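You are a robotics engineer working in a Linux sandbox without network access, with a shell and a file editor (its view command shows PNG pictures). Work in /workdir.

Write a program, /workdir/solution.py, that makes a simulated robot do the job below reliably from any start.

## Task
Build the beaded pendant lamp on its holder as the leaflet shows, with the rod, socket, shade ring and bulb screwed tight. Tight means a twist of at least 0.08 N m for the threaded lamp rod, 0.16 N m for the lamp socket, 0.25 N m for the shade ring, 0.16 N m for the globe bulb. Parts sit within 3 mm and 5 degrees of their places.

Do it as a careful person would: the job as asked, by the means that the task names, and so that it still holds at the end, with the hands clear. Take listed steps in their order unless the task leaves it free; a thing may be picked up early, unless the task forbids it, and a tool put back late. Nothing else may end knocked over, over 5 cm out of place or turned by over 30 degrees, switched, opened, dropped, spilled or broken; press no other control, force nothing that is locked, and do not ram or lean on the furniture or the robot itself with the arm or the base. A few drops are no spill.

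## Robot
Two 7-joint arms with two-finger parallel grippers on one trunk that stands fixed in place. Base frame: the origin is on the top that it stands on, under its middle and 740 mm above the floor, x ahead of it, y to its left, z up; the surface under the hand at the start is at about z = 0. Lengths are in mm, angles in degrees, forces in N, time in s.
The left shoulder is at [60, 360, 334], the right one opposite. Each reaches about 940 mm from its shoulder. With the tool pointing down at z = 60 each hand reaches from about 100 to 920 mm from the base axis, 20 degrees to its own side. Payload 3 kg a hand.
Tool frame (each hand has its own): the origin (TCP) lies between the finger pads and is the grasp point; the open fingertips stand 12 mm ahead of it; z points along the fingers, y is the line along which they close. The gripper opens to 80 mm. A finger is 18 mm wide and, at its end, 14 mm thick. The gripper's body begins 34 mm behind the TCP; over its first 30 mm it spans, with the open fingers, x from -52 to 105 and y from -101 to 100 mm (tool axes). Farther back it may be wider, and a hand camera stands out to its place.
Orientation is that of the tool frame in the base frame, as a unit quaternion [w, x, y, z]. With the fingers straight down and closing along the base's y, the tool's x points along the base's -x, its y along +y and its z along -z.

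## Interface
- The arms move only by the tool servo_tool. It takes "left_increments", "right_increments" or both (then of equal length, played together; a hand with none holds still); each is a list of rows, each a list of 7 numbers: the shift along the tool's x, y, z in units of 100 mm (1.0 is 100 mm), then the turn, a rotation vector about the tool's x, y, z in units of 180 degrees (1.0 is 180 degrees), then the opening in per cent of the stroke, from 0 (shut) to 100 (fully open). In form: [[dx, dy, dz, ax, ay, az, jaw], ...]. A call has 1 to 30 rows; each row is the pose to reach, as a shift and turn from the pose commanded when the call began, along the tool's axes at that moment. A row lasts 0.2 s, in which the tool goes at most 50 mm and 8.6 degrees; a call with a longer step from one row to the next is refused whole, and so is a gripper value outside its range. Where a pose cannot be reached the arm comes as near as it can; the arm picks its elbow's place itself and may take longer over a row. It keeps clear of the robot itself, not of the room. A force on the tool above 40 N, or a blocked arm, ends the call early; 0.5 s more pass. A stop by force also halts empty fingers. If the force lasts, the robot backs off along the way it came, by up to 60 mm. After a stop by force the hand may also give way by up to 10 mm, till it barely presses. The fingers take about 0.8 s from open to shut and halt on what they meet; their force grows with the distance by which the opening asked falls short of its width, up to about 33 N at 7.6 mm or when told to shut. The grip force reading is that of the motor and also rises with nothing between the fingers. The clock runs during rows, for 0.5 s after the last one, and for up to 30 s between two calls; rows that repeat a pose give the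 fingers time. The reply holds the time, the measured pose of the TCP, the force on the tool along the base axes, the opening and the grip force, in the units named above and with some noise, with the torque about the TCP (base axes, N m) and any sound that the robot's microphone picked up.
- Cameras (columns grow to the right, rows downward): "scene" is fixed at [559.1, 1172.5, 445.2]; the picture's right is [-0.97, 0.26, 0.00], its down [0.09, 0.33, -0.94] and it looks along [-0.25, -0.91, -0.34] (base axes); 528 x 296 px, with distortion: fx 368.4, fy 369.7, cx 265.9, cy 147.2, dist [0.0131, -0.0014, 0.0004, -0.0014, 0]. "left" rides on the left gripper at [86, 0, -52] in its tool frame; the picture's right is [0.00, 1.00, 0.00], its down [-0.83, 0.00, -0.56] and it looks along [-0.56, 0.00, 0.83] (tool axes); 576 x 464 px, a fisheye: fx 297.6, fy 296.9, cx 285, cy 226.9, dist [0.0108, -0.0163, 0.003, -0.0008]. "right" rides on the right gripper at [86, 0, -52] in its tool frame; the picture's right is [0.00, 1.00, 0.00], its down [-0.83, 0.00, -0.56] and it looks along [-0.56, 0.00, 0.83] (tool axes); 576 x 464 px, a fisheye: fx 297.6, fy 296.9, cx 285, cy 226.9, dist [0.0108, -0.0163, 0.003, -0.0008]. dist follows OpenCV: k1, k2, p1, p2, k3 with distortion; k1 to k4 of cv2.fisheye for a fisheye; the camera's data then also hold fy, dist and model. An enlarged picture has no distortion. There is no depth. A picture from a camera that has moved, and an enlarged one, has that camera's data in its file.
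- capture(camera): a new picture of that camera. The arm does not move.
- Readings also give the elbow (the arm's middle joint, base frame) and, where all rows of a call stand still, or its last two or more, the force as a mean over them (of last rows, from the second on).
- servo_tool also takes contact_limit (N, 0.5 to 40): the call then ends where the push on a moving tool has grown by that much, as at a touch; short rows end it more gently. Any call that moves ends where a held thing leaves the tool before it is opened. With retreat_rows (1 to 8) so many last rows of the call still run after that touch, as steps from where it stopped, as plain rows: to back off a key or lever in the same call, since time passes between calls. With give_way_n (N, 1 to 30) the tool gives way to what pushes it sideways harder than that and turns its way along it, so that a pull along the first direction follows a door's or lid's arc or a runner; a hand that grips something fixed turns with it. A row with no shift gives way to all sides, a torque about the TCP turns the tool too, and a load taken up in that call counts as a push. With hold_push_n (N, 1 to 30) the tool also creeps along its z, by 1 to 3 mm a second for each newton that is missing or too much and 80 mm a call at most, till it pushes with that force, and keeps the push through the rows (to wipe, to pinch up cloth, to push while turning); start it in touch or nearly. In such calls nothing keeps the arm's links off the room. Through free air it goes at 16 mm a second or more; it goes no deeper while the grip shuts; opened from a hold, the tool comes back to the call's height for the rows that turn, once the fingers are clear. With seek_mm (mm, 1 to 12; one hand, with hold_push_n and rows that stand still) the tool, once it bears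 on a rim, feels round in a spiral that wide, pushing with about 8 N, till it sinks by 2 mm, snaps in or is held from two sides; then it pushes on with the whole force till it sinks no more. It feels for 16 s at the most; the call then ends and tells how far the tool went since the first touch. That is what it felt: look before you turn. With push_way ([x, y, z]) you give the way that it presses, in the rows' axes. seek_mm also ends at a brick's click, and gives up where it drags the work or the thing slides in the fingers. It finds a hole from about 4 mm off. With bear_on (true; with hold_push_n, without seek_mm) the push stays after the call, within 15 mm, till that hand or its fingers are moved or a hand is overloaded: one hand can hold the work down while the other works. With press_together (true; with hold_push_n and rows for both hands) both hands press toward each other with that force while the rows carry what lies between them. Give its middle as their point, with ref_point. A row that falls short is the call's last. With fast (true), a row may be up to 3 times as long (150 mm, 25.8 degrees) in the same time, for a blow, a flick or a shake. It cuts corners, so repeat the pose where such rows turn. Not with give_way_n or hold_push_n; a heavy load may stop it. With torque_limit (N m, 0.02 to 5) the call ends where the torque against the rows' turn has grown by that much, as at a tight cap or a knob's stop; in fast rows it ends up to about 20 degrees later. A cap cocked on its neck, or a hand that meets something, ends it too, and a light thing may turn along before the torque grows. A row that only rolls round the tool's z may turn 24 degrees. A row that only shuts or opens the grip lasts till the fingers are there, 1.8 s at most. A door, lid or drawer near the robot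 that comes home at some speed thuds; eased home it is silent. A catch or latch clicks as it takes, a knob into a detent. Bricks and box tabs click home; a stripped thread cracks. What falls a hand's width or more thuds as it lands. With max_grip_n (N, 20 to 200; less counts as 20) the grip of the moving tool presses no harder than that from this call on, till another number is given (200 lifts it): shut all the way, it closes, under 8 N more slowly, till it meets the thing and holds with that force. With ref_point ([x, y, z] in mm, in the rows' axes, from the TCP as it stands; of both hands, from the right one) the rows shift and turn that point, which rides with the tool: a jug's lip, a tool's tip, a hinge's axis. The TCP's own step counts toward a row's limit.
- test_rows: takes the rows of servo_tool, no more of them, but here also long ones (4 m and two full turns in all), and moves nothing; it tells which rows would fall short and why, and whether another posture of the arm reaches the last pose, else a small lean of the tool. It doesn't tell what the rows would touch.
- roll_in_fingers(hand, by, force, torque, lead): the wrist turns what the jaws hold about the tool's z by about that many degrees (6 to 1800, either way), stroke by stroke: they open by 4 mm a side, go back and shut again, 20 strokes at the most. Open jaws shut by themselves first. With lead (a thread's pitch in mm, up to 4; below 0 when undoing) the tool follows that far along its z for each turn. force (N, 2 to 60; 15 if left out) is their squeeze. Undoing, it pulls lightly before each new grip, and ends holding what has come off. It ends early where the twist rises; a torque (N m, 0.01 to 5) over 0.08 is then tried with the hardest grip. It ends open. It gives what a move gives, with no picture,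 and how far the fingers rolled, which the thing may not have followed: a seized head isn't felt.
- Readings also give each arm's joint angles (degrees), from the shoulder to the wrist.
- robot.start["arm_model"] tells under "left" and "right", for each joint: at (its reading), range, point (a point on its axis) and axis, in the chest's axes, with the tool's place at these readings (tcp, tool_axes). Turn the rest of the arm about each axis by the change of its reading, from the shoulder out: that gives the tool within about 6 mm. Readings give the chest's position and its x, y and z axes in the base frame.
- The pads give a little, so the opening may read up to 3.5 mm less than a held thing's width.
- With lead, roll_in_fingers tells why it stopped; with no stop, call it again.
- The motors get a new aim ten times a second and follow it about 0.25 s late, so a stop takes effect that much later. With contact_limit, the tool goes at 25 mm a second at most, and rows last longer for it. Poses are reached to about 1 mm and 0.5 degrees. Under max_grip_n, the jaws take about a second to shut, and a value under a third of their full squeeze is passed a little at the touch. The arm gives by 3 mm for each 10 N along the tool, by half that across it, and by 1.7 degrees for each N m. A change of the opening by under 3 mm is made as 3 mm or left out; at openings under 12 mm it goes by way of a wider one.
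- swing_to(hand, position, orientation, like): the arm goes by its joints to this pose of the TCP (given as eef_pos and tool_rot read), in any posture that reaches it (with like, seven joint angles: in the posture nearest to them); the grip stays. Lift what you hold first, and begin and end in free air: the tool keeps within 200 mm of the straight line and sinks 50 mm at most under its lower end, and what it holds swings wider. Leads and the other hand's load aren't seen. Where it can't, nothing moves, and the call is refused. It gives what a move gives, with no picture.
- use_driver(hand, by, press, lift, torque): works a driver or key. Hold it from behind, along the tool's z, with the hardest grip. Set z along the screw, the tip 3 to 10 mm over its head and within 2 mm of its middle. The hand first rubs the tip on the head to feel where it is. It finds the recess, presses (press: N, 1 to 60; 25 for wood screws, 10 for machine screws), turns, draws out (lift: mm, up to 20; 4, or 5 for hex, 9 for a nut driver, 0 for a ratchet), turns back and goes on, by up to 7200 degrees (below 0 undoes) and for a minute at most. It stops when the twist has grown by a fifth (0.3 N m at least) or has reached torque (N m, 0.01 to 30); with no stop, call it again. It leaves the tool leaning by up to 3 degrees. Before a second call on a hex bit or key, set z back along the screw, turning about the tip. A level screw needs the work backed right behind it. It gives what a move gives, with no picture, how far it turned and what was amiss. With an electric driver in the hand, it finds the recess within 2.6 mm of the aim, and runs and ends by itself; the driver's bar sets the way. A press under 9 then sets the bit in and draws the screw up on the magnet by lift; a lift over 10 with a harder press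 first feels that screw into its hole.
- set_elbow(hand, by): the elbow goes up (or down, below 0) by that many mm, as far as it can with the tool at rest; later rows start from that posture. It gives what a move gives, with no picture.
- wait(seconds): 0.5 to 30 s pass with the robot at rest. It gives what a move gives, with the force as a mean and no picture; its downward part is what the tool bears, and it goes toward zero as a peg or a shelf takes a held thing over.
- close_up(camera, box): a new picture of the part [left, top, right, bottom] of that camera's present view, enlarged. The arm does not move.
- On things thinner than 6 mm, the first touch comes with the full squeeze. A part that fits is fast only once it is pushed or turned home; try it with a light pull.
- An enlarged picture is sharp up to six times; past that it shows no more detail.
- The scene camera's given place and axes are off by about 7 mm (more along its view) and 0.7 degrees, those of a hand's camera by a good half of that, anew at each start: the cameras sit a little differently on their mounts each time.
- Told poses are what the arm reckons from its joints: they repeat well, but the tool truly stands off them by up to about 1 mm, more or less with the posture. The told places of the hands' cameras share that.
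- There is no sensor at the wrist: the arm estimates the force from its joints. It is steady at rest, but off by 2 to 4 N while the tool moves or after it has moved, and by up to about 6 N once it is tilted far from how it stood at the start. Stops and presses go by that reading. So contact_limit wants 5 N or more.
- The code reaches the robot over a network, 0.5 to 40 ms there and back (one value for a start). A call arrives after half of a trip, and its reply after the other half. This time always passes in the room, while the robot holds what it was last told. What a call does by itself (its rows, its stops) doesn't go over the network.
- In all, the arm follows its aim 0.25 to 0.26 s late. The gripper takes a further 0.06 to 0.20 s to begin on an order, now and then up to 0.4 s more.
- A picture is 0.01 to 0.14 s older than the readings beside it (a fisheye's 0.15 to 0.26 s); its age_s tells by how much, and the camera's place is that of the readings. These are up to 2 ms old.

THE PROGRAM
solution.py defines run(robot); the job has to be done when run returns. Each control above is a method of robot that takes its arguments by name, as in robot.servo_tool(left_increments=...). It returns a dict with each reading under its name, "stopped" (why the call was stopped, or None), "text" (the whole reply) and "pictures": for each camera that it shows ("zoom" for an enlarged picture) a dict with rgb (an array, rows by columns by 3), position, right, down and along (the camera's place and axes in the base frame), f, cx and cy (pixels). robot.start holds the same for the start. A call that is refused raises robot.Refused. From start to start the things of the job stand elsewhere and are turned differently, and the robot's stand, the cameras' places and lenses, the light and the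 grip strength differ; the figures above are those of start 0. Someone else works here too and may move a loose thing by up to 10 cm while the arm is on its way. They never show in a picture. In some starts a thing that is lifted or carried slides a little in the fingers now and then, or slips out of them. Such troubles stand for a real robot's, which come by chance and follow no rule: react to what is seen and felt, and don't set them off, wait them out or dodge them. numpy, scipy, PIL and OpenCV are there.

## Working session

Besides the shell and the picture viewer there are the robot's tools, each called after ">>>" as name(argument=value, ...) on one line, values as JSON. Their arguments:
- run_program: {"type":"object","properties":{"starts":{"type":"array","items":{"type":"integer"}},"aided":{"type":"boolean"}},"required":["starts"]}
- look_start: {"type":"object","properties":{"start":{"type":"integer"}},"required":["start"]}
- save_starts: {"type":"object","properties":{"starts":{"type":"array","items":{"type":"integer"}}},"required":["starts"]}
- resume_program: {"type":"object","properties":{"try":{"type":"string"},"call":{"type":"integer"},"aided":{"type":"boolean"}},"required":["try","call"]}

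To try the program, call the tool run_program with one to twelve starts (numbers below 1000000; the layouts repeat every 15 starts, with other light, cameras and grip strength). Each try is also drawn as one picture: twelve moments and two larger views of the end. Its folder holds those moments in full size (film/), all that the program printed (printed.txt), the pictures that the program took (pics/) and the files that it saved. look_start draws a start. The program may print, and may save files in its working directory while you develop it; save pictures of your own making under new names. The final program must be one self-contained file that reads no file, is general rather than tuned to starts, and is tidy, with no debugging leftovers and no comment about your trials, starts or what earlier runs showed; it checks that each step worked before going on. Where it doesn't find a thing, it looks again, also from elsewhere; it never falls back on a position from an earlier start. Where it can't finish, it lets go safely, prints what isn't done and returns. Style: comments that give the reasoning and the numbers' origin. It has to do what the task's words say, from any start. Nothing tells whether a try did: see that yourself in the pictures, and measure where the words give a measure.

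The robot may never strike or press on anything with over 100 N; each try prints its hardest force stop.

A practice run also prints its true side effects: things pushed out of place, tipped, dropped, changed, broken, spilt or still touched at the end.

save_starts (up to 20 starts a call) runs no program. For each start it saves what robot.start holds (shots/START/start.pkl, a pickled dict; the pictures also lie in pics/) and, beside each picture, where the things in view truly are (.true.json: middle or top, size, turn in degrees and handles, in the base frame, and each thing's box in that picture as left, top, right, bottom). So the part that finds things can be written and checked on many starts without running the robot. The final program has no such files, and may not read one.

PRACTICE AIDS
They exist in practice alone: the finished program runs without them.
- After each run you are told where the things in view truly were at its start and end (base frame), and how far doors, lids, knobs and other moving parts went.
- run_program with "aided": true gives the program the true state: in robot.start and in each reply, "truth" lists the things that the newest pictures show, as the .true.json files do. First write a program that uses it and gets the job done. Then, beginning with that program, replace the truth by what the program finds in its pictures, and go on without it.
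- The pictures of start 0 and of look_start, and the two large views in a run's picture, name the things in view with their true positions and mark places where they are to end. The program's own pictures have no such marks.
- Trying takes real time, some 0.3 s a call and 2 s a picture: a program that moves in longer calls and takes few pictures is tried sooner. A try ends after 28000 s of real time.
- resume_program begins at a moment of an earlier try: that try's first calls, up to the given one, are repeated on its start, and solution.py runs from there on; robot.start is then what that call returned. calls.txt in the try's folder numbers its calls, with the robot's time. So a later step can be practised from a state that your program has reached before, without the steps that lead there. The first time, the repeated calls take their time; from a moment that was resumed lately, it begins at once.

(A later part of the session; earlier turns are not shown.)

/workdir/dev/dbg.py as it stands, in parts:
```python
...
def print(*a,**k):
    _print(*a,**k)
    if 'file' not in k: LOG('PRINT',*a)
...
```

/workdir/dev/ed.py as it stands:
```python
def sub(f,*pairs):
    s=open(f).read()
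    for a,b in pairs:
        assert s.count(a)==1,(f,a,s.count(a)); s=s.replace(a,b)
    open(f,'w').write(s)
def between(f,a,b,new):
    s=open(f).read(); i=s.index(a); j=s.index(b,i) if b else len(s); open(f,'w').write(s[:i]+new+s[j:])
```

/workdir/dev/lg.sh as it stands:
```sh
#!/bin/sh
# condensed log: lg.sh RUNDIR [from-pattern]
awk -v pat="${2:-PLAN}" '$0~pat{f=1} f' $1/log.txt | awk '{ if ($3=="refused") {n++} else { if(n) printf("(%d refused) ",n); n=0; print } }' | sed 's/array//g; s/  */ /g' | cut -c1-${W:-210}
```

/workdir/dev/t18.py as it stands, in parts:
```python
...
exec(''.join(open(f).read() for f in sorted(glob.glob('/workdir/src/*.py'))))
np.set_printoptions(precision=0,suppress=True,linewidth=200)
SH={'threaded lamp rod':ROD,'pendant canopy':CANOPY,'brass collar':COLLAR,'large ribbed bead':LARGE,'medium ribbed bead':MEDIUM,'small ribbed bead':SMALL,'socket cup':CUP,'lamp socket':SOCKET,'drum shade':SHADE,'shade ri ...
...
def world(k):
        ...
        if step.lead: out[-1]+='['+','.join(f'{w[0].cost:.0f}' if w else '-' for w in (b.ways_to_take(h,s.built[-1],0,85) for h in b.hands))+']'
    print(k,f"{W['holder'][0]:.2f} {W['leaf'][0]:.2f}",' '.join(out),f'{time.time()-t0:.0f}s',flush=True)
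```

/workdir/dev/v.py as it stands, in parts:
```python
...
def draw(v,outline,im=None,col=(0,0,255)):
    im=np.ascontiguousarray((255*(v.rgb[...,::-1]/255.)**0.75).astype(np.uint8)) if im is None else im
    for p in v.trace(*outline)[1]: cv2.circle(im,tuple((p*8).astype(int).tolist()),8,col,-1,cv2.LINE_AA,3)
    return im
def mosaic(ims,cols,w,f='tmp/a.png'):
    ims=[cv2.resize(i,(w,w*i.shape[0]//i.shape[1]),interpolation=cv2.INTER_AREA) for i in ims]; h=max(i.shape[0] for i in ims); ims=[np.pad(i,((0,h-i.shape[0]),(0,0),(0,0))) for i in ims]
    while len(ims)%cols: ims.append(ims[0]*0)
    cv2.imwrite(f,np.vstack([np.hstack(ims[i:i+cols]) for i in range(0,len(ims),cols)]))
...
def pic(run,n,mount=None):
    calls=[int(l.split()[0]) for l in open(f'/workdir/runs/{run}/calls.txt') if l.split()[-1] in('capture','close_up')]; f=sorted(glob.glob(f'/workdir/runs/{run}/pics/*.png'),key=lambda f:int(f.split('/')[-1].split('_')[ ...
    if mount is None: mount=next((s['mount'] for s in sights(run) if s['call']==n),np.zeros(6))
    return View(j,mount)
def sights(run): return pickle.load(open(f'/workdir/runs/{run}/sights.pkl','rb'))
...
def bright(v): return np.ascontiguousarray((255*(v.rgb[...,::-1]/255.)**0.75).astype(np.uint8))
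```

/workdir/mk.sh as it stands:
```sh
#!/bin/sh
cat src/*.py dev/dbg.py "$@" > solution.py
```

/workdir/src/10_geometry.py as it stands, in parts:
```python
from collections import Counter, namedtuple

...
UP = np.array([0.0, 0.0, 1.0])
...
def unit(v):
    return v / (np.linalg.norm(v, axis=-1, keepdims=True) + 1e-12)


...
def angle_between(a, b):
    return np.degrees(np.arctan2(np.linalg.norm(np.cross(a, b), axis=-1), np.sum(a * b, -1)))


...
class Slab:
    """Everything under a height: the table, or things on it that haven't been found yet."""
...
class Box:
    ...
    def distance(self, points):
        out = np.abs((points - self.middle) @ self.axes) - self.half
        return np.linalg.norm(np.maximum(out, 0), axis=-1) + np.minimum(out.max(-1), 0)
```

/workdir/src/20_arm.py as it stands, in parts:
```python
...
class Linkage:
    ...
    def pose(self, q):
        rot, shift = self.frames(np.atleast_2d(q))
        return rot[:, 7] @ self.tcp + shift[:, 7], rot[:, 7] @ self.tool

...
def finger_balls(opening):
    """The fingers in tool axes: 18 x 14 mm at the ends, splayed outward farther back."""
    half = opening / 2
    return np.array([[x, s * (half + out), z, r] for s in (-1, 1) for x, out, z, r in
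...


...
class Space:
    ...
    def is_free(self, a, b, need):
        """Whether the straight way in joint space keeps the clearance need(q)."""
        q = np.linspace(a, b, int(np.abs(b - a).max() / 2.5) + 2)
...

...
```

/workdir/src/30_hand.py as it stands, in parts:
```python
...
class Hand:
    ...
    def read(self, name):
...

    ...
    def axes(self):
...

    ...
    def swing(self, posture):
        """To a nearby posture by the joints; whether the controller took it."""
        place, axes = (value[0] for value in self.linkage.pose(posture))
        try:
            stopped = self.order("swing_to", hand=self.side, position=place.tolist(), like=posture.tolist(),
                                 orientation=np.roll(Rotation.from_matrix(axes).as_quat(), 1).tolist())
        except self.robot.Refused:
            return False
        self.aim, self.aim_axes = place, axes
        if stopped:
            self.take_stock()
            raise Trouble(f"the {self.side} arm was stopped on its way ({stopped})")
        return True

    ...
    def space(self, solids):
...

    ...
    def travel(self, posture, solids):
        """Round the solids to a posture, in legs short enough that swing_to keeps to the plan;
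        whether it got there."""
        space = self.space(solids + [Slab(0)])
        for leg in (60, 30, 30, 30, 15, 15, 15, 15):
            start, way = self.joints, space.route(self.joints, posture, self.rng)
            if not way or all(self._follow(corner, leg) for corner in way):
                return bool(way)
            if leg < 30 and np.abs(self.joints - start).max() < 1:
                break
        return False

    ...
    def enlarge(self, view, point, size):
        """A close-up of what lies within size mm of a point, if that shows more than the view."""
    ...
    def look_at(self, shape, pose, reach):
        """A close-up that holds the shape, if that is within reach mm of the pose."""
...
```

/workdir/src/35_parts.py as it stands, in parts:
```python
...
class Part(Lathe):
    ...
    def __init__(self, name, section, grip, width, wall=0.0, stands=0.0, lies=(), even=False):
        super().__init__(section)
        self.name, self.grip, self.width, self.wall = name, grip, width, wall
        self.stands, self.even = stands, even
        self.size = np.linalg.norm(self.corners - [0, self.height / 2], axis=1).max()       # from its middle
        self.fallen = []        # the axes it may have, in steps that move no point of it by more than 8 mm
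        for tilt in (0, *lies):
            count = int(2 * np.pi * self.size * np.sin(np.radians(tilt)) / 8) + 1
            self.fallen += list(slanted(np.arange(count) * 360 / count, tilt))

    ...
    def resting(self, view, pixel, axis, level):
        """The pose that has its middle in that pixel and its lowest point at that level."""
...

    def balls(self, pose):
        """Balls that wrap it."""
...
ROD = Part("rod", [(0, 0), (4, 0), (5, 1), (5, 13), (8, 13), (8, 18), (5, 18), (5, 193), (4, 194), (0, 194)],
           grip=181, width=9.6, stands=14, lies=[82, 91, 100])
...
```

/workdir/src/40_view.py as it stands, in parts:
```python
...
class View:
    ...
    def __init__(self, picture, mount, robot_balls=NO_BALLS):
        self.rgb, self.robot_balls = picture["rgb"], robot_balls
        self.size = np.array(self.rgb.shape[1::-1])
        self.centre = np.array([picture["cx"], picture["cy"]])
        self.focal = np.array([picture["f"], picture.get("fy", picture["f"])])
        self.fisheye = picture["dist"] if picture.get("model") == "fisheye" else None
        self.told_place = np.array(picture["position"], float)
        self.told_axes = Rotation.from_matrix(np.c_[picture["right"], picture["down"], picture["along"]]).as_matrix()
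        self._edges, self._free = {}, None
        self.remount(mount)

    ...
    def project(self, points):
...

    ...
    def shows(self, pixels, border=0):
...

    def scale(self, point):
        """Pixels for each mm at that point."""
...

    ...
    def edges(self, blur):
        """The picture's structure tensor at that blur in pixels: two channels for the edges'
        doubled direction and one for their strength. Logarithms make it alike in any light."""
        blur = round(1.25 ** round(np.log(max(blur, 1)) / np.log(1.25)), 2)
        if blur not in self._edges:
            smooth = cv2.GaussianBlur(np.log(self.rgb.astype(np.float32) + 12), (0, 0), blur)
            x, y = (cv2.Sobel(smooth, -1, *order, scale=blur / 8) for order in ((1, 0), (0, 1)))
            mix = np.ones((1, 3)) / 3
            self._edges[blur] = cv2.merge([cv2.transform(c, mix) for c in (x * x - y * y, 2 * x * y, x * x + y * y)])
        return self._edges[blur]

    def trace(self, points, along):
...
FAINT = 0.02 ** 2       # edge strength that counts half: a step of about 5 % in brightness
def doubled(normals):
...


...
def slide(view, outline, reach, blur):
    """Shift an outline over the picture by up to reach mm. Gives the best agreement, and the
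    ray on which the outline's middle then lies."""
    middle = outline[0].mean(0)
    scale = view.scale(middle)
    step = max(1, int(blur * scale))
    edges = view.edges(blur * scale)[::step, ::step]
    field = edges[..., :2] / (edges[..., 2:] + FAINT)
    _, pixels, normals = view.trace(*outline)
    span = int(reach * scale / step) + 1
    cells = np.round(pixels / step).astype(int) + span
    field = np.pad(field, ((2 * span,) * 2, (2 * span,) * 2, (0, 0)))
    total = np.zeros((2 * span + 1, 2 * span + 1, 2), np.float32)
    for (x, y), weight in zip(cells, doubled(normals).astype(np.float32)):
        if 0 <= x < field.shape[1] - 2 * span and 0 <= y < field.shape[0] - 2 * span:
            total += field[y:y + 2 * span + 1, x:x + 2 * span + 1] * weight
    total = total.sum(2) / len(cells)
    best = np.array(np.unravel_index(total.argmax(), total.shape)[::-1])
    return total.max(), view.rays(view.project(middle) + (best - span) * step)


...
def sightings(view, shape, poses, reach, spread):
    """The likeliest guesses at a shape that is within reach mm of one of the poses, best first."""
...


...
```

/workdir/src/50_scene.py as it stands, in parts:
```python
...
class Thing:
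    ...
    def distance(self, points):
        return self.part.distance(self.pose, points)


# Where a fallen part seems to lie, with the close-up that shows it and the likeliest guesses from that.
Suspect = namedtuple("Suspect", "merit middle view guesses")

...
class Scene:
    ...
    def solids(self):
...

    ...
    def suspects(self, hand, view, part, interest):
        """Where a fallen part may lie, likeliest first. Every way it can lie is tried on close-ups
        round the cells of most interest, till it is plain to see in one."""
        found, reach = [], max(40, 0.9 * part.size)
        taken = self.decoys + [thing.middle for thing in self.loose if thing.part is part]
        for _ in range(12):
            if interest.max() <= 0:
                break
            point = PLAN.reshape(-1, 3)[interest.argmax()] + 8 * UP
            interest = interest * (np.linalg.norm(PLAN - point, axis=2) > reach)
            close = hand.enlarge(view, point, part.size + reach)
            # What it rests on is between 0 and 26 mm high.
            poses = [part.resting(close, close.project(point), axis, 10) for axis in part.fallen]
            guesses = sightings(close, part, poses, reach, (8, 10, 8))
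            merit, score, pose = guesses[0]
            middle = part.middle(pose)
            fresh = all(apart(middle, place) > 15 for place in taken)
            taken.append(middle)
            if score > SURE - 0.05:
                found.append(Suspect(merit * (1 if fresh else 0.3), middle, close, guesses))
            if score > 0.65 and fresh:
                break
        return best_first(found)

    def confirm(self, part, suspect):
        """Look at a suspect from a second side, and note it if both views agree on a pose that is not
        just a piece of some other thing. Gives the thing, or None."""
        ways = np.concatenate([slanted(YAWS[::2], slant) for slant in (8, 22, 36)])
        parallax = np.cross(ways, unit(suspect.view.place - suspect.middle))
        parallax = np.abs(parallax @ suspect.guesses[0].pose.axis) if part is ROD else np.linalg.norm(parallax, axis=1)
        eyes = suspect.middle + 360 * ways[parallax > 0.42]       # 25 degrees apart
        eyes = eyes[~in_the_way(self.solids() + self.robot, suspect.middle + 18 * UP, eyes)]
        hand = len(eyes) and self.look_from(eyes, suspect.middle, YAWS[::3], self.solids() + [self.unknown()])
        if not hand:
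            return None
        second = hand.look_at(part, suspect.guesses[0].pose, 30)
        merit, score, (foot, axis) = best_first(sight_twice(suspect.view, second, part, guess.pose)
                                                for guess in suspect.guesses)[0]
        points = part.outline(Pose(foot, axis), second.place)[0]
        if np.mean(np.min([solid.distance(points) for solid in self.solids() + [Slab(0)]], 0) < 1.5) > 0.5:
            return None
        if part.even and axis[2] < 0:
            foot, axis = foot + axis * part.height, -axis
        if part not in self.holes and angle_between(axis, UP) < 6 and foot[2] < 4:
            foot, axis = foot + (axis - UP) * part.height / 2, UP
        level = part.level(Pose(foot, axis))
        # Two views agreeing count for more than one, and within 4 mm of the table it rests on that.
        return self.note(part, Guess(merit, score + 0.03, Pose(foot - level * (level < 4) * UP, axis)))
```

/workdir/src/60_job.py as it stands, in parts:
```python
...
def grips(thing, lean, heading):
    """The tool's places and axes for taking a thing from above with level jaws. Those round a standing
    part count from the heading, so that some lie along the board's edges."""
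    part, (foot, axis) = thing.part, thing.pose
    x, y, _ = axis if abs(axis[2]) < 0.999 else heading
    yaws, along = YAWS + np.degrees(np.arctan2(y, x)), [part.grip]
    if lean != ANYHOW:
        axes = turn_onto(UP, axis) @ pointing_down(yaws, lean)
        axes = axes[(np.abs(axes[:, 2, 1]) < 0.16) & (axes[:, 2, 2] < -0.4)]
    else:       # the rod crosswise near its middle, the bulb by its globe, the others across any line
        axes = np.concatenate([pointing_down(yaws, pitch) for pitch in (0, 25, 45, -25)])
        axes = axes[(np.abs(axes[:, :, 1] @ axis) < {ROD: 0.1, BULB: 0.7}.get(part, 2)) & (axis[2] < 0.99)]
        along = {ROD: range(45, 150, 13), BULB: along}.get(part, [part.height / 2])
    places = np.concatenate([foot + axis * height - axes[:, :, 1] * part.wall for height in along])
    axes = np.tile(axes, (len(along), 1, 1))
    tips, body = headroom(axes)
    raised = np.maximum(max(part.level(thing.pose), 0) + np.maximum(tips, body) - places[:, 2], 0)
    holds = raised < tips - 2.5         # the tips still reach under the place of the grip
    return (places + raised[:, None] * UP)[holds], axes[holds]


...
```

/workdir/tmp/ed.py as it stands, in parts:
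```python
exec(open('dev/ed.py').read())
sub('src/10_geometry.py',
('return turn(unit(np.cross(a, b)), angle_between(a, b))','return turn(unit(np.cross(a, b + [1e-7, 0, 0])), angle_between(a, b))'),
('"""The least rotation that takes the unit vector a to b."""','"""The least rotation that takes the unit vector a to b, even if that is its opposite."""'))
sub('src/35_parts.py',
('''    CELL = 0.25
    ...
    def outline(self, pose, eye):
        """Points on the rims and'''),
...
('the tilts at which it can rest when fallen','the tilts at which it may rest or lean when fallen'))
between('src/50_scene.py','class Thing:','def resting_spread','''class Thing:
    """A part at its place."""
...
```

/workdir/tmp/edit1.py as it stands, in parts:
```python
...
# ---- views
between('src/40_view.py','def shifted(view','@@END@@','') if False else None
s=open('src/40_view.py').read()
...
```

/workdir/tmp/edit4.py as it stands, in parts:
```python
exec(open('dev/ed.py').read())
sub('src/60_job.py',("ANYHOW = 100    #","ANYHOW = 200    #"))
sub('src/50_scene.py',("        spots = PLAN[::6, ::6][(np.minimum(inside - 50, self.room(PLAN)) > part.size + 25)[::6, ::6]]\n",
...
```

```bash
cd /workdir && W=190 dev/lg.sh runs/041_start1 'PLAN rod' | awk '/PLAN canopy/{exit} 1' | grep -v 'sight recog' | head -40; echo ......; W=190 dev/lg.sh runs/041_start1 'bulb: forced' | grep -v 'sight recog' | head -24
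```

```text
[102 83s] PLAN rod [ 399.6 -315.4 14. ] left (0, True)
[108 98s] come_to left (20, ([ 399. , -315.4, 195. ]), ([ 57., 47., 9., 69., -7., 65., -11.]), 'off', 1) 
[110 99s] sight close_in rod pic 110 0.65 [ 399.4 -315.2 13.8] d [-0.2 0.2 -0.2] tilt 0.5 ('threaded lamp rod', [400.0, -314.0, 111.0], 0)
[117 109s] servo_tool left [372.0, -248.0, 344.8] w 16.6 F [-0.6, -1.3, 0.5] ['heard: thud'] 
[117 109s] PRINT rod: forced B
[124 117s] come_to left (9, ([ 316.7, -222.8, 330.3]), ([53., 31., 11., 75., 11., 95., 29.]), 'off', 1) 
[124 117s] look_from [ 310. -250. 0.] ('left', ([ 316.7, -222.9, 330.5]))
[138 118s] suspects rod pic 126 [(137, 36, 'm36 s0.54 [384.3 -74.7 28.1] [-0.99, -0.04, 0.13]'), (132, 33, 'm33 s0.52 [175.1 -78.9 41.1] [1.0, -0.03, 0.09]'), (128, 26, 'm26 s0.49 [ 375.9 -2
[139 118s] note bulb m-20 s0.09 [ 350.6 -228.1 6. ] [0.0, -0.0, 1.0] False
[140 118s] note bulb m-10 s0.21 [ 344.1 -211.9 5.9] [-0.0, 0.0, 1.0] False
[141 118s] note rod m-36 s0.18 [ 401.1 -315.3 14. ] [-0.09, -0.05, 1.0] False
[144 433s] come_to left (11, ([384. , -51.4, 293.7]), ([ 41., 19., 8., 97., 7., 97., -23.]), 'off', 3) 
[144 433s] look_from [288.2 -78.5 40.5] ('left', ([383.7, -51.6, 293.6]))
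[147 434s] note rod m28 s0.45 [168.5 -71.4 17.3] [1.0, 0.0, 0.0] False
[147 434s] confirm rod None []
[150 443s] come_to left (8, ([367.4, -54.4, 303.5]), ([ 39., 17., 12., 98., 8., 98., -21.]), 'off', 0) 
[150 443s] look_from [271.6 -81.5 50.3] ('left', ([367.6, -54.5, 303.5]))
[153 444s] note rod m27 s0.45 [168.5 -71.3 16.9] [1.0, 0.0, 0.0] False
[153 444s] confirm rod None []
[158 457s] come_to right (10, ([ 551.7, -302.2, 330.3]), ([ 15., 7., -6., 108., -6., 90., -24.]), 'off', 1) 
[158 457s] look_from [ 545. -275. 0.] ('right', ([ 552. , -302. , 330.5]))
[172 458s] suspects rod pic 160 [(165, 42, 'm42 s0.60 [196.9 -83.3 30.9] [0.97, -0.16, 0.18]'), (167, 32, 'm32 s0.49 [ 399.5 -114.5 79.1] [-0.96, 0.15, -0.22]'), (161, 31, 'm31 s0.49 [ 252.8
[173 458s] note bulb m-33 s0.04 [ 376.3 -246.1 6. ] [-0.0, 0.0, 1.0] False
[174 458s] note bulb m-14 s0.25 [ 334.9 -157.8 5.9] [-0.0, -0.0, 1.0] False
[175 458s] note bulb m-23 s0.06 [ 409.5 -286.1 6. ] [-0.0, 0.0, 1.0] False
[176 458s] note bulb m-13 s0.19 [ 410.4 -297.7 5.9] [0.0, -0.0, 1.0] False
[177 458s] note rod m-48 s0.09 [ 399. -313. 13.9] [0.07, 0.11, 0.99] False
[183 762s] come_to left (10, ([317. , -99.5, 319.2]), ([57., 15., 3., 99., 2., 95., -4.]), 'off', 2) 
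[183 762s] look_from [290.9 -99.2 48.4] ('left', ([316.8, -99.7, 319.2]))
[186 763s] note rod m-40 s0.27 [386.6 -90.4 51.5] [-0.96, 0.17, -0.24] False
[186 763s] confirm rod None []
[191 772s] come_to left (7, ([ 318.9, -100. , 330. ]), ([55., 14., 6., 98., 0., 94., -2.]), 'off', 1) 
[191 772s] look_from [305.9 -99.8 58.2] ('left', ([ 319.8, -100.3, 330.1]))
[194 773s] note rod m17 s0.41 [381.9 -81.9 32.4] [-0.99, 0.08, -0.11] False
[194 773s] confirm rod None []
[198 784s] come_to left (10, ([562.3, 512.7, 330.2]), ([-19., 12., 3., 100., -4., 93., -17.]), 'off', 1) 
[198 784s] look_from [570. 485. 0.] ('left', ([562.2, 512.6, 330.1]))
[212 785s] suspects rod pic 200 []
[213 785s] note bulb m-1 s0.34 [371.3 339.7 6. ] [0.0, 0.0, 1.0] False
[214 785s] note bulb m-1 s0.34 [371.4 339.7 6. ] [0.0, 0.0, 1.0] False
......
[1225 2588s] PRINT bulb: forced B
[1231 2594s] come_to right (11, ([ 372.1, -319.9, 324.2]), ([ 14., -18., -11., 138., 6., 94., -3.]), 'off', 0) 
[1231 2594s] look_from [ 330. -265. 0.] ('right', ([ 371.7, -319.8, 323.8]))
[1245 2596s] suspects bulb pic 1233 [(1245, 63, 'm63 s0.61 [ 120.8 -269.2 17.5] [-0.84, 0.51, 0.19]'), (1243, 3, 'm10 s0.45 [ 402.9 -370.5 15.1] [-0.23, -0.26, 0.94]')]
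[1246 2596s] note bulb m-16 s0.24 [ 98.3 -252.3 6. ] [-0.0, 0.0, 1.0] False
[1247 2596s] note bulb m-15 s0.24 [ 98.7 -249.3 6. ] [-0.0, 0.0, 1.0] False
[1248 2596s] note bulb m-27 s0.07 [ 187.5 -339. 6. ] [0.0, -0.0, 1.0] False
[1249 2596s] note bulb m3 s0.38 [ 404.1 -370.6 6.3] [-0.21, -0.29, 0.93] False
[1255 2629s] come_to left (13, ([ 208.4, -186.3, 260.7]), ([ 88., 19., -20., 104., 22., 79., -46.]), 'off', 2) 
[1255 2629s] look_from [ 88.6 -249.9 24.8] ('left', ([ 209.2, -186.7, 260.9]))
[1258 2630s] note bulb m83 s0.58 [ 117.7 -267.3 14.4] [-0.85, 0.49, 0.18] True
[1258 2630s] confirm bulb (([ 85.1, -248.4, 21.3]), 80) [([86.0, -248.0, 20.0], 77)]
[1258 2630s] PLAN bulb [ 117.7 -267.3 14.4] None (0, False)
[1258 2630s] PRINT bulb: neither hand reaches it
[1261 2652s] PLAN bulb [ 117.7 -267.3 14.4] None (0, False)
[1261 2652s] PRINT bulb: neither hand reaches it
[1264 2672s] PLAN bulb [ 117.7 -267.3 14.4] None (0, False)
[1264 2672s] PRINT bulb: neither hand reaches it
[1266 2690s] test_rows (row 4: the arm is stretched; short by 9.0 mm and 0.0 degrees; no clea (([ 41., 61., 147., 734.]), ([ 29., 3., -63., 58., 21., 115., -54.]), ([ 86., 18., -18., 104., 2
[1268 2694s] PLAN bulb [ 117.7 -267.3 14.4] None (0, False)
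[1268 2694s] PRINT bulb: neither hand reaches it
[1270 2712s] test_rows (row 1: the arm is stretched; short by 12.0 mm and 0.0 degrees; no cle (([ 45., 23., 147., 724.]), ([-45., 18., 31., 27., 6., 128., -43.]), ([ 86., 18., -18., 104., 21
[1271 2712s] test_rows (row 1: the arm is stretched; short by 11.0 mm and 0.0 degrees; no cle (([ 45., 23., 147., 724.]), ([-45., 18., 31., 27., 6., 128., -43.]), ([ 86., 18., -18., 104., 21
[1272 2712s] test_rows (row 1: the arm is stretched; short by 11.0 mm and 0.0 degrees; no cle (([ 45., 23., 147., 724.]), ([-45., 18., 31., 27., 6., 128., -43.]), ([ 86., 18., -18., 104., 21
```

```bash
cd /workdir && W=200 dev/lg.sh runs/041_start10 'rod: forced' | awk '/PLAN canopy/{exit} 1' | grep -v 'sight recog\|come_to\|look_from' | head -40; echo ......; n=$(grep -n 'collar: forced' runs/041_start10/log.txt | tail -1 | cut -d: -f1); tail -n +$n runs/041_start10/log.txt | sed 's/array//g; s/  */ /g' | grep -v 'sight recog' | cut -c1-200 | head -24
```

```text
[117 112s] PRINT rod: forced B
[136 121s] suspects rod pic 126 [(136, 62, 'm62 s0.69 [388.6 -70.7 21.1] [-0.99, -0.03, 0.12]'), (127, 47, 'm47 s0.60 [ 365. -261.4 64.7] [0.09, 0.96, -0.27]'), (134, 40, 'm40 s0.55 [173.8 -71.3 23.3]
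[137 121s] note bulb m-12 s0.19 [ 389.9 -209.4 6. ] [0.0, -0.0, 1.0] False
[138 121s] note bulb m-14 s0.16 [ 395. -225. 6.] [-0.0, 0.0, 1.0] False
[139 121s] note bulb m-17 s0.13 [ 407.4 -155. 6. ] [-0.0, 0.0, 1.0] False
[140 121s] note rod m-23 s0.24 [ 398.6 -313. 13.9] [0.06, 0.07, 1.0] False
[148 390s] note rod m46 s0.51 [390.9 -70. 17.9] [-1.0, -0.0, -0.0] True
[148 390s] confirm rod (([293.9, -70. , 17.8]), 90) []
[148 390s] PLAN rod [390.9 -70. 17.9] None (0, False)
[148 390s] PRINT rod: neither hand reaches it
[151 407s] PLAN rod [390.9 -70. 17.9] None (0, False)
[151 407s] PRINT rod: neither hand reaches it
[154 419s] PLAN rod [390.9 -70. 17.9] None (0, False)
[154 419s] PRINT rod: neither hand reaches it
[157 431s] PLAN rod [390.9 -70. 17.9] left (200, False)
[164 448s] sight close_in rod pic 164 0.30 [380.4 -66.7 18.2] d [-10.5 3.3 0.3] tilt 90.2 ('socket cup', [207.0, -105.0, 7.0], 0)
[164 448s] PRINT rod: it is no longer where it was
[174 457s] suspects rod pic 172 [(174, 60, 'm60 s0.67 [388.9 -67.8 11.8] [-1.0, 0.01, -0.03]'), (173, 32, 'm32 s0.52 [ 378. -245. 42.3] [0.01, 0.98, -0.2]')]
[175 457s] note bulb m-11 s0.20 [ 409.3 -169.5 6. ] [0.0, 0.0, 1.0] False
[176 457s] note bulb m-13 s0.18 [ 400. -218.8 6. ] [0.0, -0.0, 1.0] False
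[177 457s] note bulb m-8 s0.25 [ 407. -166.4 6. ] [-0.0, 0.0, 1.0] False
[178 457s] note rod m-24 s0.23 [ 399.2 -313.8 14. ] [0.0, 0.15, 0.99] False
[191 535s] note rod m45 s0.50 [393.8 -69.5 17.8] [-1.0, 0.0, -0.0] True
[191 535s] confirm rod (([296.8, -69.2, 17.7]), 90) []
[191 535s] PLAN rod [393.8 -69.5 17.8] right (200, False)
[198 558s] sight close_in rod pic 198 0.37 [385.2 -69.1 18.9] d [-8.6 0.4 1.1] tilt 90.6 ('socket cup', [207.0, -105.0, 7.0], 0)
[198 558s] PRINT rod: it is no longer where it was
[221 571s] suspects rod pic 209 [(210, 38, 'm38 s0.55 [377.7 -37.2 0.3] [-0.01, -0.98, 0.2]'), (215, 34, 'm34 s0.52 [439.6 -57.9 45.1] [0.98, 0.01, 0.21]'), (213, 20, 'm20 s0.45 [201.7 -83.7 35.4] [-0
[222 571s] note bulb m-21 s0.11 [ 400.9 -178.6 6. ] [0.0, -0.0, 1.0] False
[223 571s] note bulb m-16 s0.16 [ 399.8 -156.8 6. ] [-0.0, 0.0, 1.0] False
[224 571s] note bulb m-22 s0.14 [ 390.6 -204.3 6. ] [-0.0, -0.0, 1.0] False
[225 571s] note bulb m-16 s0.14 [ 351.7 -129.4 6. ] [-0.0, 0.0, 1.0] False
[226 571s] note bulb m-18 s0.15 [ 399.5 -178.8 6. ] [-0.0, 0.0, 1.0] False
[234 892s] note rod m48 s0.50 [ 381. -250.1 7.9] [-0.02, 1.0, 0.01] True
[234 892s] confirm rod (([ 378.8, -153.1, 8.7]), 90) [([382.0, -152.0, 6.0], 91)]
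[234 892s] PLAN rod [ 381. -250.1 7.9] left (75, True)
[241 911s] sight close_in rod pic 241 0.62 [ 381.9 -246.2 8.5] d [1. 3.8 0.6] tilt 89.8 ('threaded lamp rod', [382.0, -152.0, 6.0], 91)
[249 922s] sight see_hold rod pic 249 0.46 [ 381.9 -245.3 248.4] d [ 0.2 1. -0.7] tilt 89.2 ('threaded lamp rod', [383.0, -153.0, 247.0], 91)
[252 924s] sight see_hold nut pic 252 0.94 [ 385.9 -249.8 248.7] d [ 4.1 -4.5 0.2] tilt 89.0 ('threaded lamp rod', [383.0, -153.0, 247.0], 91)
[252 924s] hold [-176.5 0.1 52.7] [0.965, 0.001, -0.261] w 8.4
......
[668 1539s] PRINT collar: forced C
[676 1549s] come_to left (11, ([308.1, 228.9, 317.5]), ([ 43., -18., -16., 139., -1., 101., -1.]), 'off', 1) 
[676 1549s] look_from [215. 250. 0.] ('left', ([308.4, 229. , 317. ]))
[679 1550s] suspects collar pic 678 [(679, 104, 'm104 s0.80 [181.5 310.3 7.9] [0.27, -0.09, 0.96]')]
[680 1550s] note bulb m-27 s0.15 [177.3 77.6 5.9] [0.0, 0.0, 1.0] False
[681 1550s] note bulb m-43 s0.04 [104.3 78.6 6. ] [0.0, -0.0, 1.0] False
[682 1550s] note collar m135 s0.87 [181.5 310.8 -0.2] [-0.0, 0.0, 1.0] True
[682 1550s] PLAN collar [181.5 310.8 -0.2] left (47, True)
[684 1572s] refused swing_to it found no way there; nothing left [100. 52. -72. 166. 66. 87. -32.] (([ 2., 177., 38., 276.]), ([ 70., 20., -44., 153., 36., 94., -18.]), ([ 29., -25., 1., 130., 0., 75.
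[684 1572s] refused swing_to it found no way there; nothing left [ 85. 36. -58. 160. 51. 90. -25.] (([ 3., 182., 37., 208.]), ([ 70., 20., -44., 153., 36., 94., -18.]), ([ 29., -25., 1., 130., 0., 75.
[686 1576s] refused swing_to it found no way there; nothing left [100. 52. -72. 166. 66. 87. -32.] (([ 2., 177., 38., 276.]), ([ 84., 34., -71., 160., 60., 90., -35.]), ([ 29., -25., 1., 130., 0., 75.
[687 1577s] refused swing_to it found no way there; nothing left [100. 52. -72. 166. 66. 87. -32.] (([ 2., 177., 38., 276.]), ([ 90., 40., -71., 164., 61., 86., -32.]), ([ 29., -25., 1., 130., 0., 75.
[688 1579s] refused swing_to it found no way there; nothing left [100. 52. -72. 166. 66. 87. -32.] (([ 2., 177., 38., 276.]), ([ 96., 43., -72., 167., 61., 79., -28.]), ([ 29., -25., 1., 130., 0., 75.
[688 1579s] refused swing_to it found no way there; nothing left [ 98. 47. -72. 167. 63. 83. -30.] (([ 2., 182., 38., 276.]), ([ 96., 43., -72., 167., 61., 79., -28.]), ([ 29., -25., 1., 130., 0., 75.
[689 1580s] refused swing_to it found no way there; nothing left [100. 52. -72. 166. 66. 87. -32.] (([ 2., 177., 38., 276.]), ([ 96., 43., -72., 167., 61., 79., -28.]), ([ 29., -25., 1., 130., 0., 75.
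[689 1580s] refused swing_to it found no way there; nothing left [ 98. 47. -72. 167. 63. 83. -30.] (([ 2., 182., 38., 276.]), ([ 96., 43., -72., 167., 61., 79., -28.]), ([ 29., -25., 1., 130., 0., 75.
[690 1581s] refused swing_to it found no way there; nothing left [100. 52. -72. 166. 66. 87. -32.] (([ 2., 177., 38., 276.]), ([ 96., 43., -72., 167., 61., 79., -28.]), ([ 29., -25., 1., 130., 0., 75.
[690 1581s] refused swing_to it found no way there; nothing left [ 98. 47. -72. 167. 63. 83. -30.] (([ 2., 182., 38., 276.]), ([ 96., 43., -72., 167., 61., 79., -28.]), ([ 29., -25., 1., 130., 0., 75.
[691 1582s] travel failed left [ 96.2 42.6 -71.8 167. 61.2 78.9 -28.4] [100.1 51.9 -72.2 166.2 65.8 86.9 -31.8]
[695 1589s] refused swing_to it found no way there; nothing left [-14. -86. 118. 167. 71. 94. -72.] (([ 3., 295., 26., 248.]), ([-15., -79., 95., 170., 80., 69., -61.]), ([ 29., -25., 1., 130., 0., 75
[696 1590s] refused swing_to it found no way there; nothing left [-14. -86. 118. 167. 71. 94. -72.] (([ 3., 295., 26., 248.]), ([-16., -78., 106., 169., 74., 77., -65.]), ([ 29., -25., 1., 130., 0., 7
[697 1594s] refused swing_to it found no way there; nothing left [-14. -86. 118. 167. 71. 94. -72.] (([ 3., 295., 26., 248.]), ([-19., -75., 115., 168., 67., 82., -68.]), ([ 29., -25., 1., 130., 0., 7
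[697 1594s] refused swing_to it found no way there; nothing left [-17. -80. 116. 168. 69. 88. -70.] (([ 6., 291., 21., 245.]), ([-19., -75., 115., 168., 67., 82., -68.]), ([ 29., -25., 1., 130., 0., 7
[698 1595s] refused swing_to it found no way there; nothing left [-14. -86. 118. 167. 71. 94. -72.] (([ 3., 295., 26., 248.]), ([-19., -74., 115., 168., 67., 82., -68.]), ([ 29., -25., 1., 130., 0., 7
```

```bash
cd /workdir && n=$(grep -n 'collar: forced' runs/041_start10/log.txt | tail -1 | cut -d: -f1); tail -n +$n runs/041_start10/log.txt | sed 's/array//g; s/  */ /g' | grep -v 'refused' | grep 'PLAN\|test_rows\|come_to\|travel' | cut -c1-215 | head -24; cat > tmp/x.py <<'EOF'
exec(open('dev/v.py').read())
mosaic([bright(pic('041_start10',n)) for n in (127,136)]+[bright(pic('041_start1',n)) for n in (128,1245)],4,400)
EOF
python tmp/x.py
```

```text
[676 1549s] come_to left (11, ([308.1, 228.9, 317.5]), ([ 43., -18., -16., 139., -1., 101., -1.]), 'off', 1) 
[682 1550s] PLAN collar [181.5 310.8 -0.2] left (47, True)
[691 1582s] travel failed left [ 96.2 42.6 -71.8 167. 61.2 78.9 -28.4] [100.1 51.9 -72.2 166.2 65.8 86.9 -31.8]
[701 1597s] travel failed left [-19.1 -74.5 115.4 168.1 66.6 82.1 -68. ] [-14.2 -85.7 117.9 167.1 71.4 94. -72.1]
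[712 1616s] travel failed left [ 130.1 -16.1 -101.4 169.2 -37.9 58.7 10.1] [ 137.8 -25.1 -111.8 168.8 -49.3 64.1 19.2]
[720 1624s] travel failed left [ 60.4 10.1 -50.2 170.9 33.1 53.1 -7.1] [ 49.6 8.3 -41. 171.2 30.1 51.8 -4.7]
[727 1634s] travel failed left [ 92.3 -30.8 -111.5 171.3 -29.3 51.2 38.6] [ 88.3 -38.7 -112.8 170.3 -38.6 56. 45. ]
[736 1648s] travel failed left [-86.1 30.3 67.5 171.4 -28.1 50.9 37.1] [-95. 44.6 67.1 169.5 -44.7 60.2 49.7]
[736 1648s] come_to left None NOT FIRST
[739 1651s] PLAN collar [181.5 310.8 -0.2] right (47, True)
[750 1686s] travel failed right [ 66.7 42. 14.2 103.6 110.4 16.5 37.3] [ 69.4 42.7 11.9 103.3 112.5 16.6 39.6]
[758 1696s] travel failed right [ 30.6 63.5 54.5 114.3 30. -17.4 89.9] [ 31.6 62.7 52. 115.4 20.4 -17.1 100.4]
[768 1708s] travel failed right [60.1 68.8 17.2 55.5 20. 87. 47.2] [62.2 68.7 13.5 54.4 23.1 88.8 45.6]
[779 1718s] travel failed right [ 80.6 71. -23.1 52.1 54.9 98.5 36.5] [ 86.2 74. -35.9 51.2 66. 103. 34.4]
[788 1728s] travel failed right [ 28.6 71.9 64.5 99.2 65.7 -17.4 44.2] [ 27.4 73.5 66.8 105.8 63. -23. 49. ]
[799 1746s] travel failed right [-92.5 -73.7 141.9 52.4 67.7 103.1 33.8] [-92.3 -75.2 140.1 51. 69.7 104.5 34. ]
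[799 1746s] come_to right None NOT FIRST
[802 1749s] PLAN collar [181.5 310.8 -0.2] right (47, True)
[809 1771s] travel failed right [-91.1 -74.6 138. 52.1 71.1 105.4 33.7] [-93.1 -74.5 142.3 51.1 67.7 103.7 34.2]
[819 1793s] travel failed right [53.4 71.6 30.2 55.1 8.1 86.8 51.3] [54.7 71.2 27.9 55. 10. 86.9 50.6]
[826 1802s] travel failed right [39.7 55.9 44.4 99.3 63.7 11.2 51.6] [ 39. 54.5 46.2 105.8 72.4 2.2 50.6]
[833 1809s] travel failed right [ 75. 42.6 4.4 103.5 110.2 21.5 43.5] [ 88.2 42. -9.5 105.3 115.9 26.7 47.1]
[842 1819s] travel failed right [ 77.6 69.7 -16.9 52.6 50.5 95.9 38. ] [ 80.2 70.5 -22. 52.1 53.7 98.1 36.6]
[851 1831s] travel failed right [ 39.7 58.6 47.1 92.6 129.2 -5.3 -2.5] [ 38.8 60.4 49.1 91.5 131.1 -7.5 -5.6]
```

View /workdir/tmp/a.png

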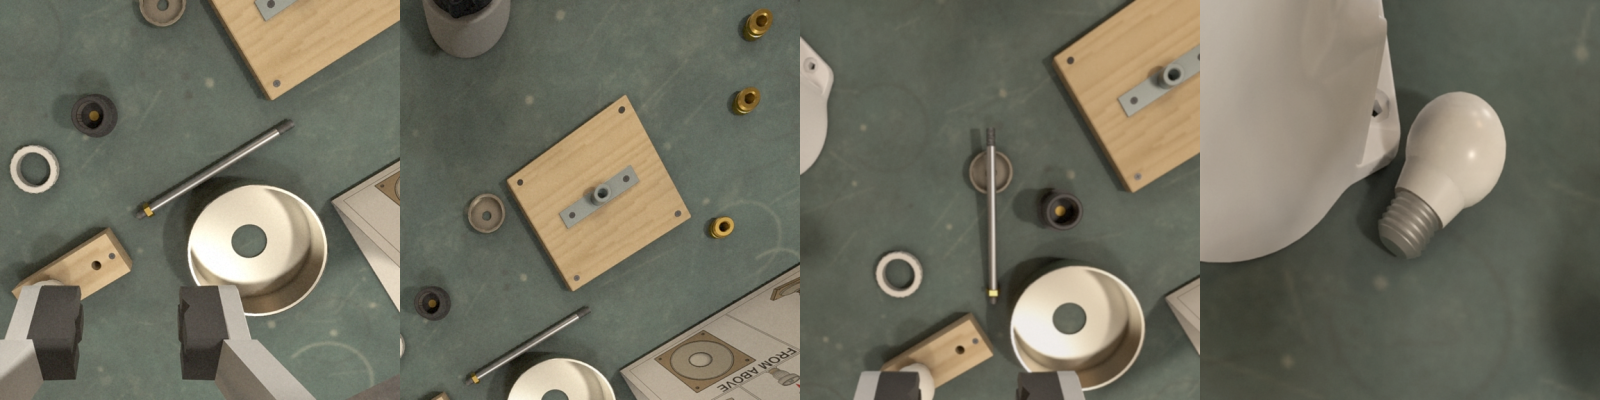

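```bash
cd /workdir && grep 'refused' runs/041_start10/log.txt | grep ' right ' | sed 's/array//g; s/  */ /g; s/refused swing_to it found no way there; nothing//' | awk 'NR%40==0' | cut -c1-170 | head -6; grep -c . runs/041_start10/calls.txt; sed -n '745,751p' runs/041_start10/calls.txt | cut -c1-200; cat > tmp/x.py <<'EOF'
exec(open('dev/t18.py').read().split("if __name__")[0])
import re
b,W=world(10)
for l in open('runs/041_start10/log.txt'):
    if 'travel failed' in l:
        side=l.split()[4]; qs=[np.array(x.split(),float) for x in re.findall(r'\[([-\d. ]+)\]',l)]; h=b.hands[side=='right']; o=[]
        for q in qs[-2:]:
            c,r=h.linkage.balls(q,finger_balls(39)); c=c[0]; g=np.hypot(c[:,0]-60,c[:,1]-360)-r; g[np.r_[h.linkage.link,[8]*10]<6]=999; i=g.argmin(); p,a=h.linkage.pose(q)
            o.append(f"tcp r{np.hypot(p[0,0]-60,p[0,1]-360):.0f} z{p[0,2]:.0f} pitch {angle_between(a[0,:,2],-UP):.0f} ball{i} g{g[i]:.0f} z{c[i,2]:.0f}")
        print(side,' | '.join(o))
        if l.startswith('[799'): break
EOF
python tmp/x.py
```

```text
[778 1718s]  right [ 86. 74. -36. 51. 66. 103. 34.] (([ 2., 15., 38., 276.]), ([ 81., 71., -23., 52., 55., 98., 36.]), ([-150., 15., 89., 70., 1., 90., -46.]))
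[818 1792s]  right [54. 71. 29. 55. 9. 87. 51.] (([ 3., 15., 39., 277.]), ([53., 72., 30., 55., 8., 87., 51.]), ([-147., 14., 41., 70., 2., 90., -46.]))
[850 1830s]  right [ 39. 59. 48. 92. 130. -6. -4.] (([ 5., 17., 38., 249.]), ([ 40., 59., 47., 93., 129., -5., -2.]), ([-147., 14., 41., 70., 2., 90., -46.]))
[1039 2141s]  right [ 88. 75. -40. 51. 70. 105. 34.] (([ 2., 15., 38., 276.]), ([ 83., 72., -28., 52., 59., 100., 35.]), ([ 15., -25., 0., 130., 0., 75., -45.]))
[1165 2394s]  right [ 43. 55. 26. 110. -50. -19. -180.] (([ 4., 17., 42., 252.]), ([ 45., 54., 23., 108., -54., -19., -173.]), ([-14., -25., -1., 130., -0., 75., -44.]))
1269
745 1680.7 s servo_tool
746 1681.6 s swing_to
747 1683.7 s servo_tool
748 1684.4 s servo_tool
749 1685.2 s servo_tool
750 1685.9 s servo_tool
751 1687.5 s swing_to
left tcp r134 z54 pitch 47 ball38 g97 z155 | tcp r134 z54 pitch 47 ball38 g97 z154
left tcp r140 z55 pitch 45 ball38 g102 z155 | tcp r134 z54 pitch 47 ball38 g99 z154
left tcp r154 z68 pitch 44 ball38 g113 z167 | tcp r134 z54 pitch 47 ball38 g98 z154
left tcp r134 z54 pitch 47 ball38 g97 z155 | tcp r134 z54 pitch 47 ball38 g97 z154
left tcp r137 z55 pitch 46 ball38 g99 z155 | tcp r134 z54 pitch 47 ball38 g97 z154
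left tcp r134 z54 pitch 47 ball38 g97 z154 | tcp r134 z54 pitch 47 ball38 g97 z155
right tcp r139 z64 pitch 48 ball38 g102 z165 | tcp r134 z54 pitch 47 ball38 g99 z155
right tcp r140 z54 pitch 47 ball38 g105 z155 | tcp r134 z54 pitch 47 ball38 g99 z154
right tcp r135 z52 pitch 47 ball38 g97 z153 | tcp r134 z54 pitch 47 ball38 g98 z154
right tcp r136 z51 pitch 47 ball38 g99 z152 | tcp r134 z54 pitch 47 ball38 g97 z154
right tcp r163 z67 pitch 50 ball50 g110 z100 | tcp r133 z54 pitch 47 ball38 g99 z154
right tcp r135 z57 pitch 46 ball38 g97 z157 | tcp r134 z54 pitch 47 ball38 g98 z154
```

```bash
cd /workdir && cat > tmp/edit5.py <<'EOF'
exec(open('dev/ed.py').read())
sub('src/10_geometry.py',
("""        return np.linalg.norm(np.maximum(out, 0), axis=-1) + np.minimum(out.max(-1), 0)
""","""        return np.linalg.norm(np.maximum(out, 0), axis=-1) + np.minimum(out.max(-1), 0)

    def edges(self, eye):
        \"\"\"Points along the edges of its top, and round its foot on the table where that is seen from eye.\"\"\"
        corners = self.half * [[1, 1, 1], [-1, 1, 1], [-1, -1, 1], [1, -1, 1]] @ self.axes.T + self.middle
        top = np.linspace(corners, np.roll(corners, 1, 0), 80).reshape(-1, 3)
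        foot = top * [1, 1, 0]
        return np.r_[top, foot[self.distance(foot + 4 * unit(eye - foot)) > 0]]
"""))
sub('src/40_view.py',
("        self._edges, self._free = {}, None\n","        self._edges, self._free, self._heeded = {}, None, np.ones(self.rgb.shape[:2], np.float32)\n"),
("""            mix = np.ones((1, 3)) / 3
            self._edges[blur] = cv2.merge([cv2.transform(c, mix) for c in (x * x - y * y, 2 * x * y, x * x + y * y)])
        return self._edges[blur]
""","""            self._edges[blur] = cv2.merge([cv2.transform(channel, np.ones((1, 3)) / 3) * self._heeded
                                           for channel in (x * x - y * y, 2 * x * y, x * x + y * y)])
        return self._edges[blur]

    def without(self, things):
        \"\"\"The same view, blind to edges within 3 mm of those of known things.\"\"\"
        view = copy.copy(self)
        view._edges, view._heeded = {}, self._heeded.copy()
        for thing in things:
            radius, pixels = int(3 * self.scale(thing.middle)) + 1, self.project(thing.edges(self.place))
            for x, y in pixels[self.shows(pixels)].astype(int).tolist():
                cv2.circle(view._heeded, (x, y), radius, 0, -1)
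        return view
"""),
("""    field = edges[..., :2] / (edges[..., 2:] + FAINT)
""","""    field = (edges[..., :2] / (edges[..., 2:] + FAINT)).transpose(2, 0, 1)
"""),
("""    field = np.pad(field, ((2 * span,) * 2, (2 * span,) * 2, (0, 0)))
    total = np.zeros((2 * span + 1, 2 * span + 1, 2), np.float32)
    for (x, y), weight in zip(cells, doubled(normals).astype(np.float32)):
        if 0 <= x < field.shape[1] - 2 * span and 0 <= y < field.shape[0] - 2 * span:
            total += field[y:y + 2 * span + 1, x:x + 2 * span + 1] * weight
    total = total.sum(2) / len(cells)
""","""    field = np.pad(np.ascontiguousarray(field), ((0, 0), (2 * span,) * 2, (2 * span,) * 2))
    total = np.zeros((2, 2 * span + 1, 2 * span + 1), np.float32)
    for (x, y), weight in zip(cells, doubled(normals).astype(np.float32)[..., None, None]):
        if 0 <= x < field.shape[2] - 2 * span and 0 <= y < field.shape[1] - 2 * span:
            total += field[:, y:y + 2 * span + 1, x:x + 2 * span + 1] * weight
    total = total.sum(0) / len(cells)
"""))
sub('src/10_geometry.py',("from collections import","import copy\nfrom collections import"))
sub('src/50_scene.py',
("""        return self.part.distance(self.pose, points)
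""","""        return self.part.distance(self.pose, points)

    def edges(self, eye):
        return self.part.outline(self.pose, eye)[0]
"""),
("        taken = self.decoys + [thing.middle for thing in self.loose if thing.part is part]\n","        taken = list(self.decoys)\n"),
("close = hand.enlarge(view, point, part.size + reach)\n","close = hand.enlarge(view, point, part.size + reach).without(self.solids())\n"),
("second = hand.look_at(part, suspect.guesses[0].pose, 30)\n","second = hand.look_at(part, suspect.guesses[0].pose, 30).without(self.solids())\n"))
sub('src/60_job.py',("for pitch in (0, 25, 45, -25)","for pitch in (0, 25, 45, 58, -25)"))
sub('src/30_hand.py',
("""                break
        return False
""","""                break
        # swing_to keeps a few mm farther from the robot than plain rows, which can go the rest of the way.
        return np.abs(self.joints - posture).max() < 20 and space.is_free(self.joints, posture, lambda q: -2)
"""),
("        whether it got there.\"\"\"\n        space = self.space(solids + [Slab(0)])","        whether it got there, or nearly.\"\"\"\n        space = self.space(solids + [Slab(0)])"))
EOF
python tmp/edit5.py && cat > tmp/x.py <<'EOF'
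exec(open('dev/t18.py').read().split("if __name__")[0])
v_=open('dev/v.py').read(); exec(v_[v_.index('np.set_print'):])
k=int(sys.argv[1]); b,W=world(k); s=b.scene; run=f'041_start{k}'; s.loose=[t for t in s.loose if t.part is not ROD]
mount=[x['mount'] for x in sights(run) if x['call']>138][0]
ims=[]
for n in ((127,134,136) if k==10 else (128,132,137)):
    v=pic(run,n,mount); t0=time.time(); c=v.without(s.solids()); px=c.size/2
    G=sightings(c,ROD,[ROD.resting(c,px,a,10) for a in ROD.fallen],87,(8,10,8)); g=G[0]
    print(k,n,f'{g.merit:.0f} {g.score:.2f}',g.pose.foot,np.round(g.pose.axis,2).tolist(),f'{time.time()-t0:.0f}s')
    ims.append(draw(v,ROD.outline(g.pose,v.place),np.uint8(bright(v)*(0.5+0.5*c._heeded[...,None]))))
mosaic(ims,3,400,f'tmp/a{k}.png')
EOF
export OMP_NUM_THREADS=1; (python tmp/x.py 1 & python tmp/x.py 10; wait); python -c "
import cv2,numpy as np; cv2.imwrite('tmp/a.png',np.vstack([cv2.imread('tmp/a1.png'),cv2.imread('tmp/a10.png')]))"
```

```text
10 127 36 0.55 [ 383.88 -250.01    5.85] [-0.02, 1.0, 0.03] 4s
10 134 -8 0.31 [370.08 -85.1   39.76] [-1.0, 0.02, -0.09] 4s
10 136 25 0.48 [378.26 -77.96  57.08] [-0.99, -0.03, 0.12] 4s
1 128 19 0.45 [ 377.79 -259.33   24.67] [-0.89, 0.46, 0.06] 4s
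1 132 -10 0.30 [411.18 -97.43 104.76] [0.14, 0.98, -0.12] 4s
1 137 -12 0.29 [ 189.21 -103.07   37.59] [0.03, 1.0, -0.01] 4s
```

View /workdir/tmp/a.png

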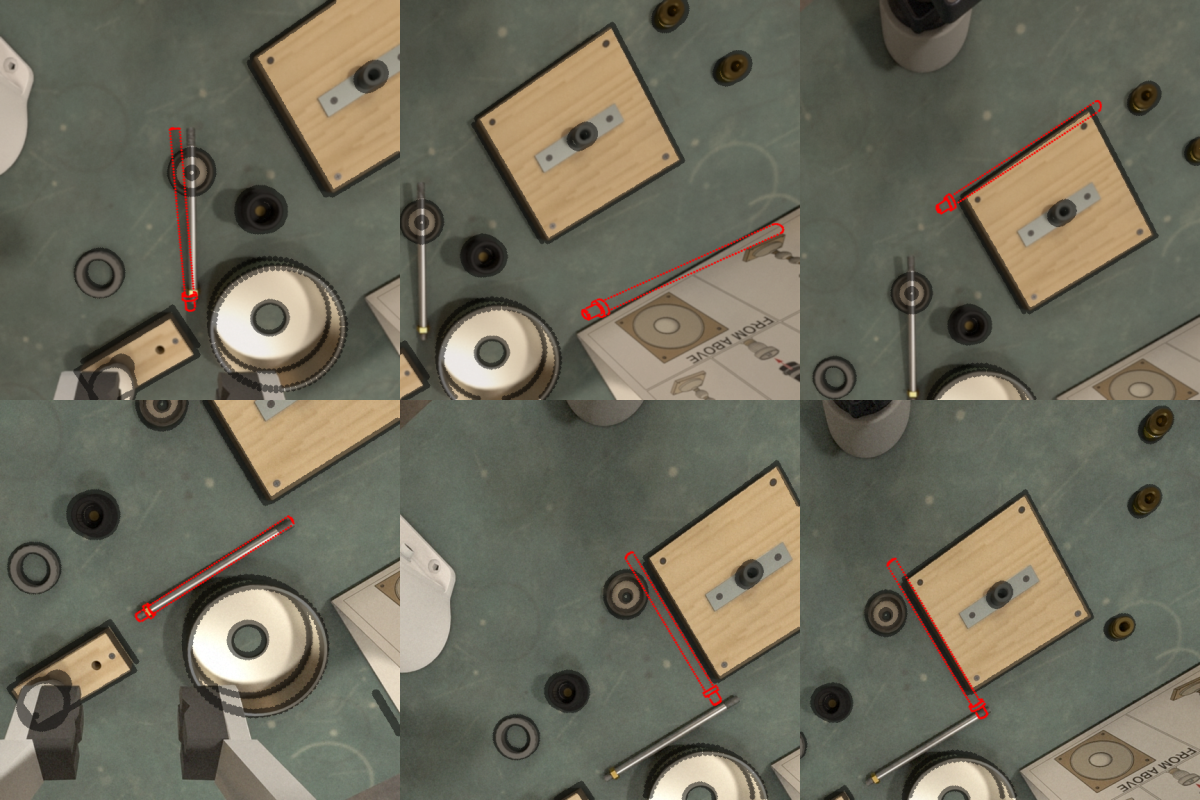

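```bash
cd /workdir && cat > tmp/edit6.py <<'EOF'
exec(open('dev/ed.py').read())
sub('src/35_parts.py',
("""        self.fallen = []        # the axes it may have, in steps that move no point of it by more than 8 mm
""","""        self.fallen = []        # the axes it may have, in steps that move it by 8 mm, or by half its radius
"""),
("np.sin(np.radians(tilt)) / 8) + 1","np.sin(np.radians(tilt)) / min(8, self.radius / 2)) + 1"))
EOF
python tmp/edit6.py; export OMP_NUM_THREADS=1; (python tmp/x.py 1 & python tmp/x.py 10; wait); ./mk.sh dev/e36.py
```

```text
10 127 41 0.56 [ 381.1  -252.32    1.56] [-0.04, 0.96, 0.27] 8s
10 134 -2 0.34 [383.85 -88.75  56.52] [-0.99, 0.03, -0.13] 7s
10 136 14 0.43 [367.37 -74.94  46.27] [-1.0, -0.02, 0.09] 7s
1 128 34 0.54 [ 369.34 -253.14   54.59] [-0.86, 0.43, -0.26] 8s
1 132 -11 0.30 [427.29  83.83 112.97] [-0.01, -0.99, -0.16] 8s
1 137 12 0.40 [191.4   80.67  24.74] [0.08, -0.92, 0.38] 7s
```

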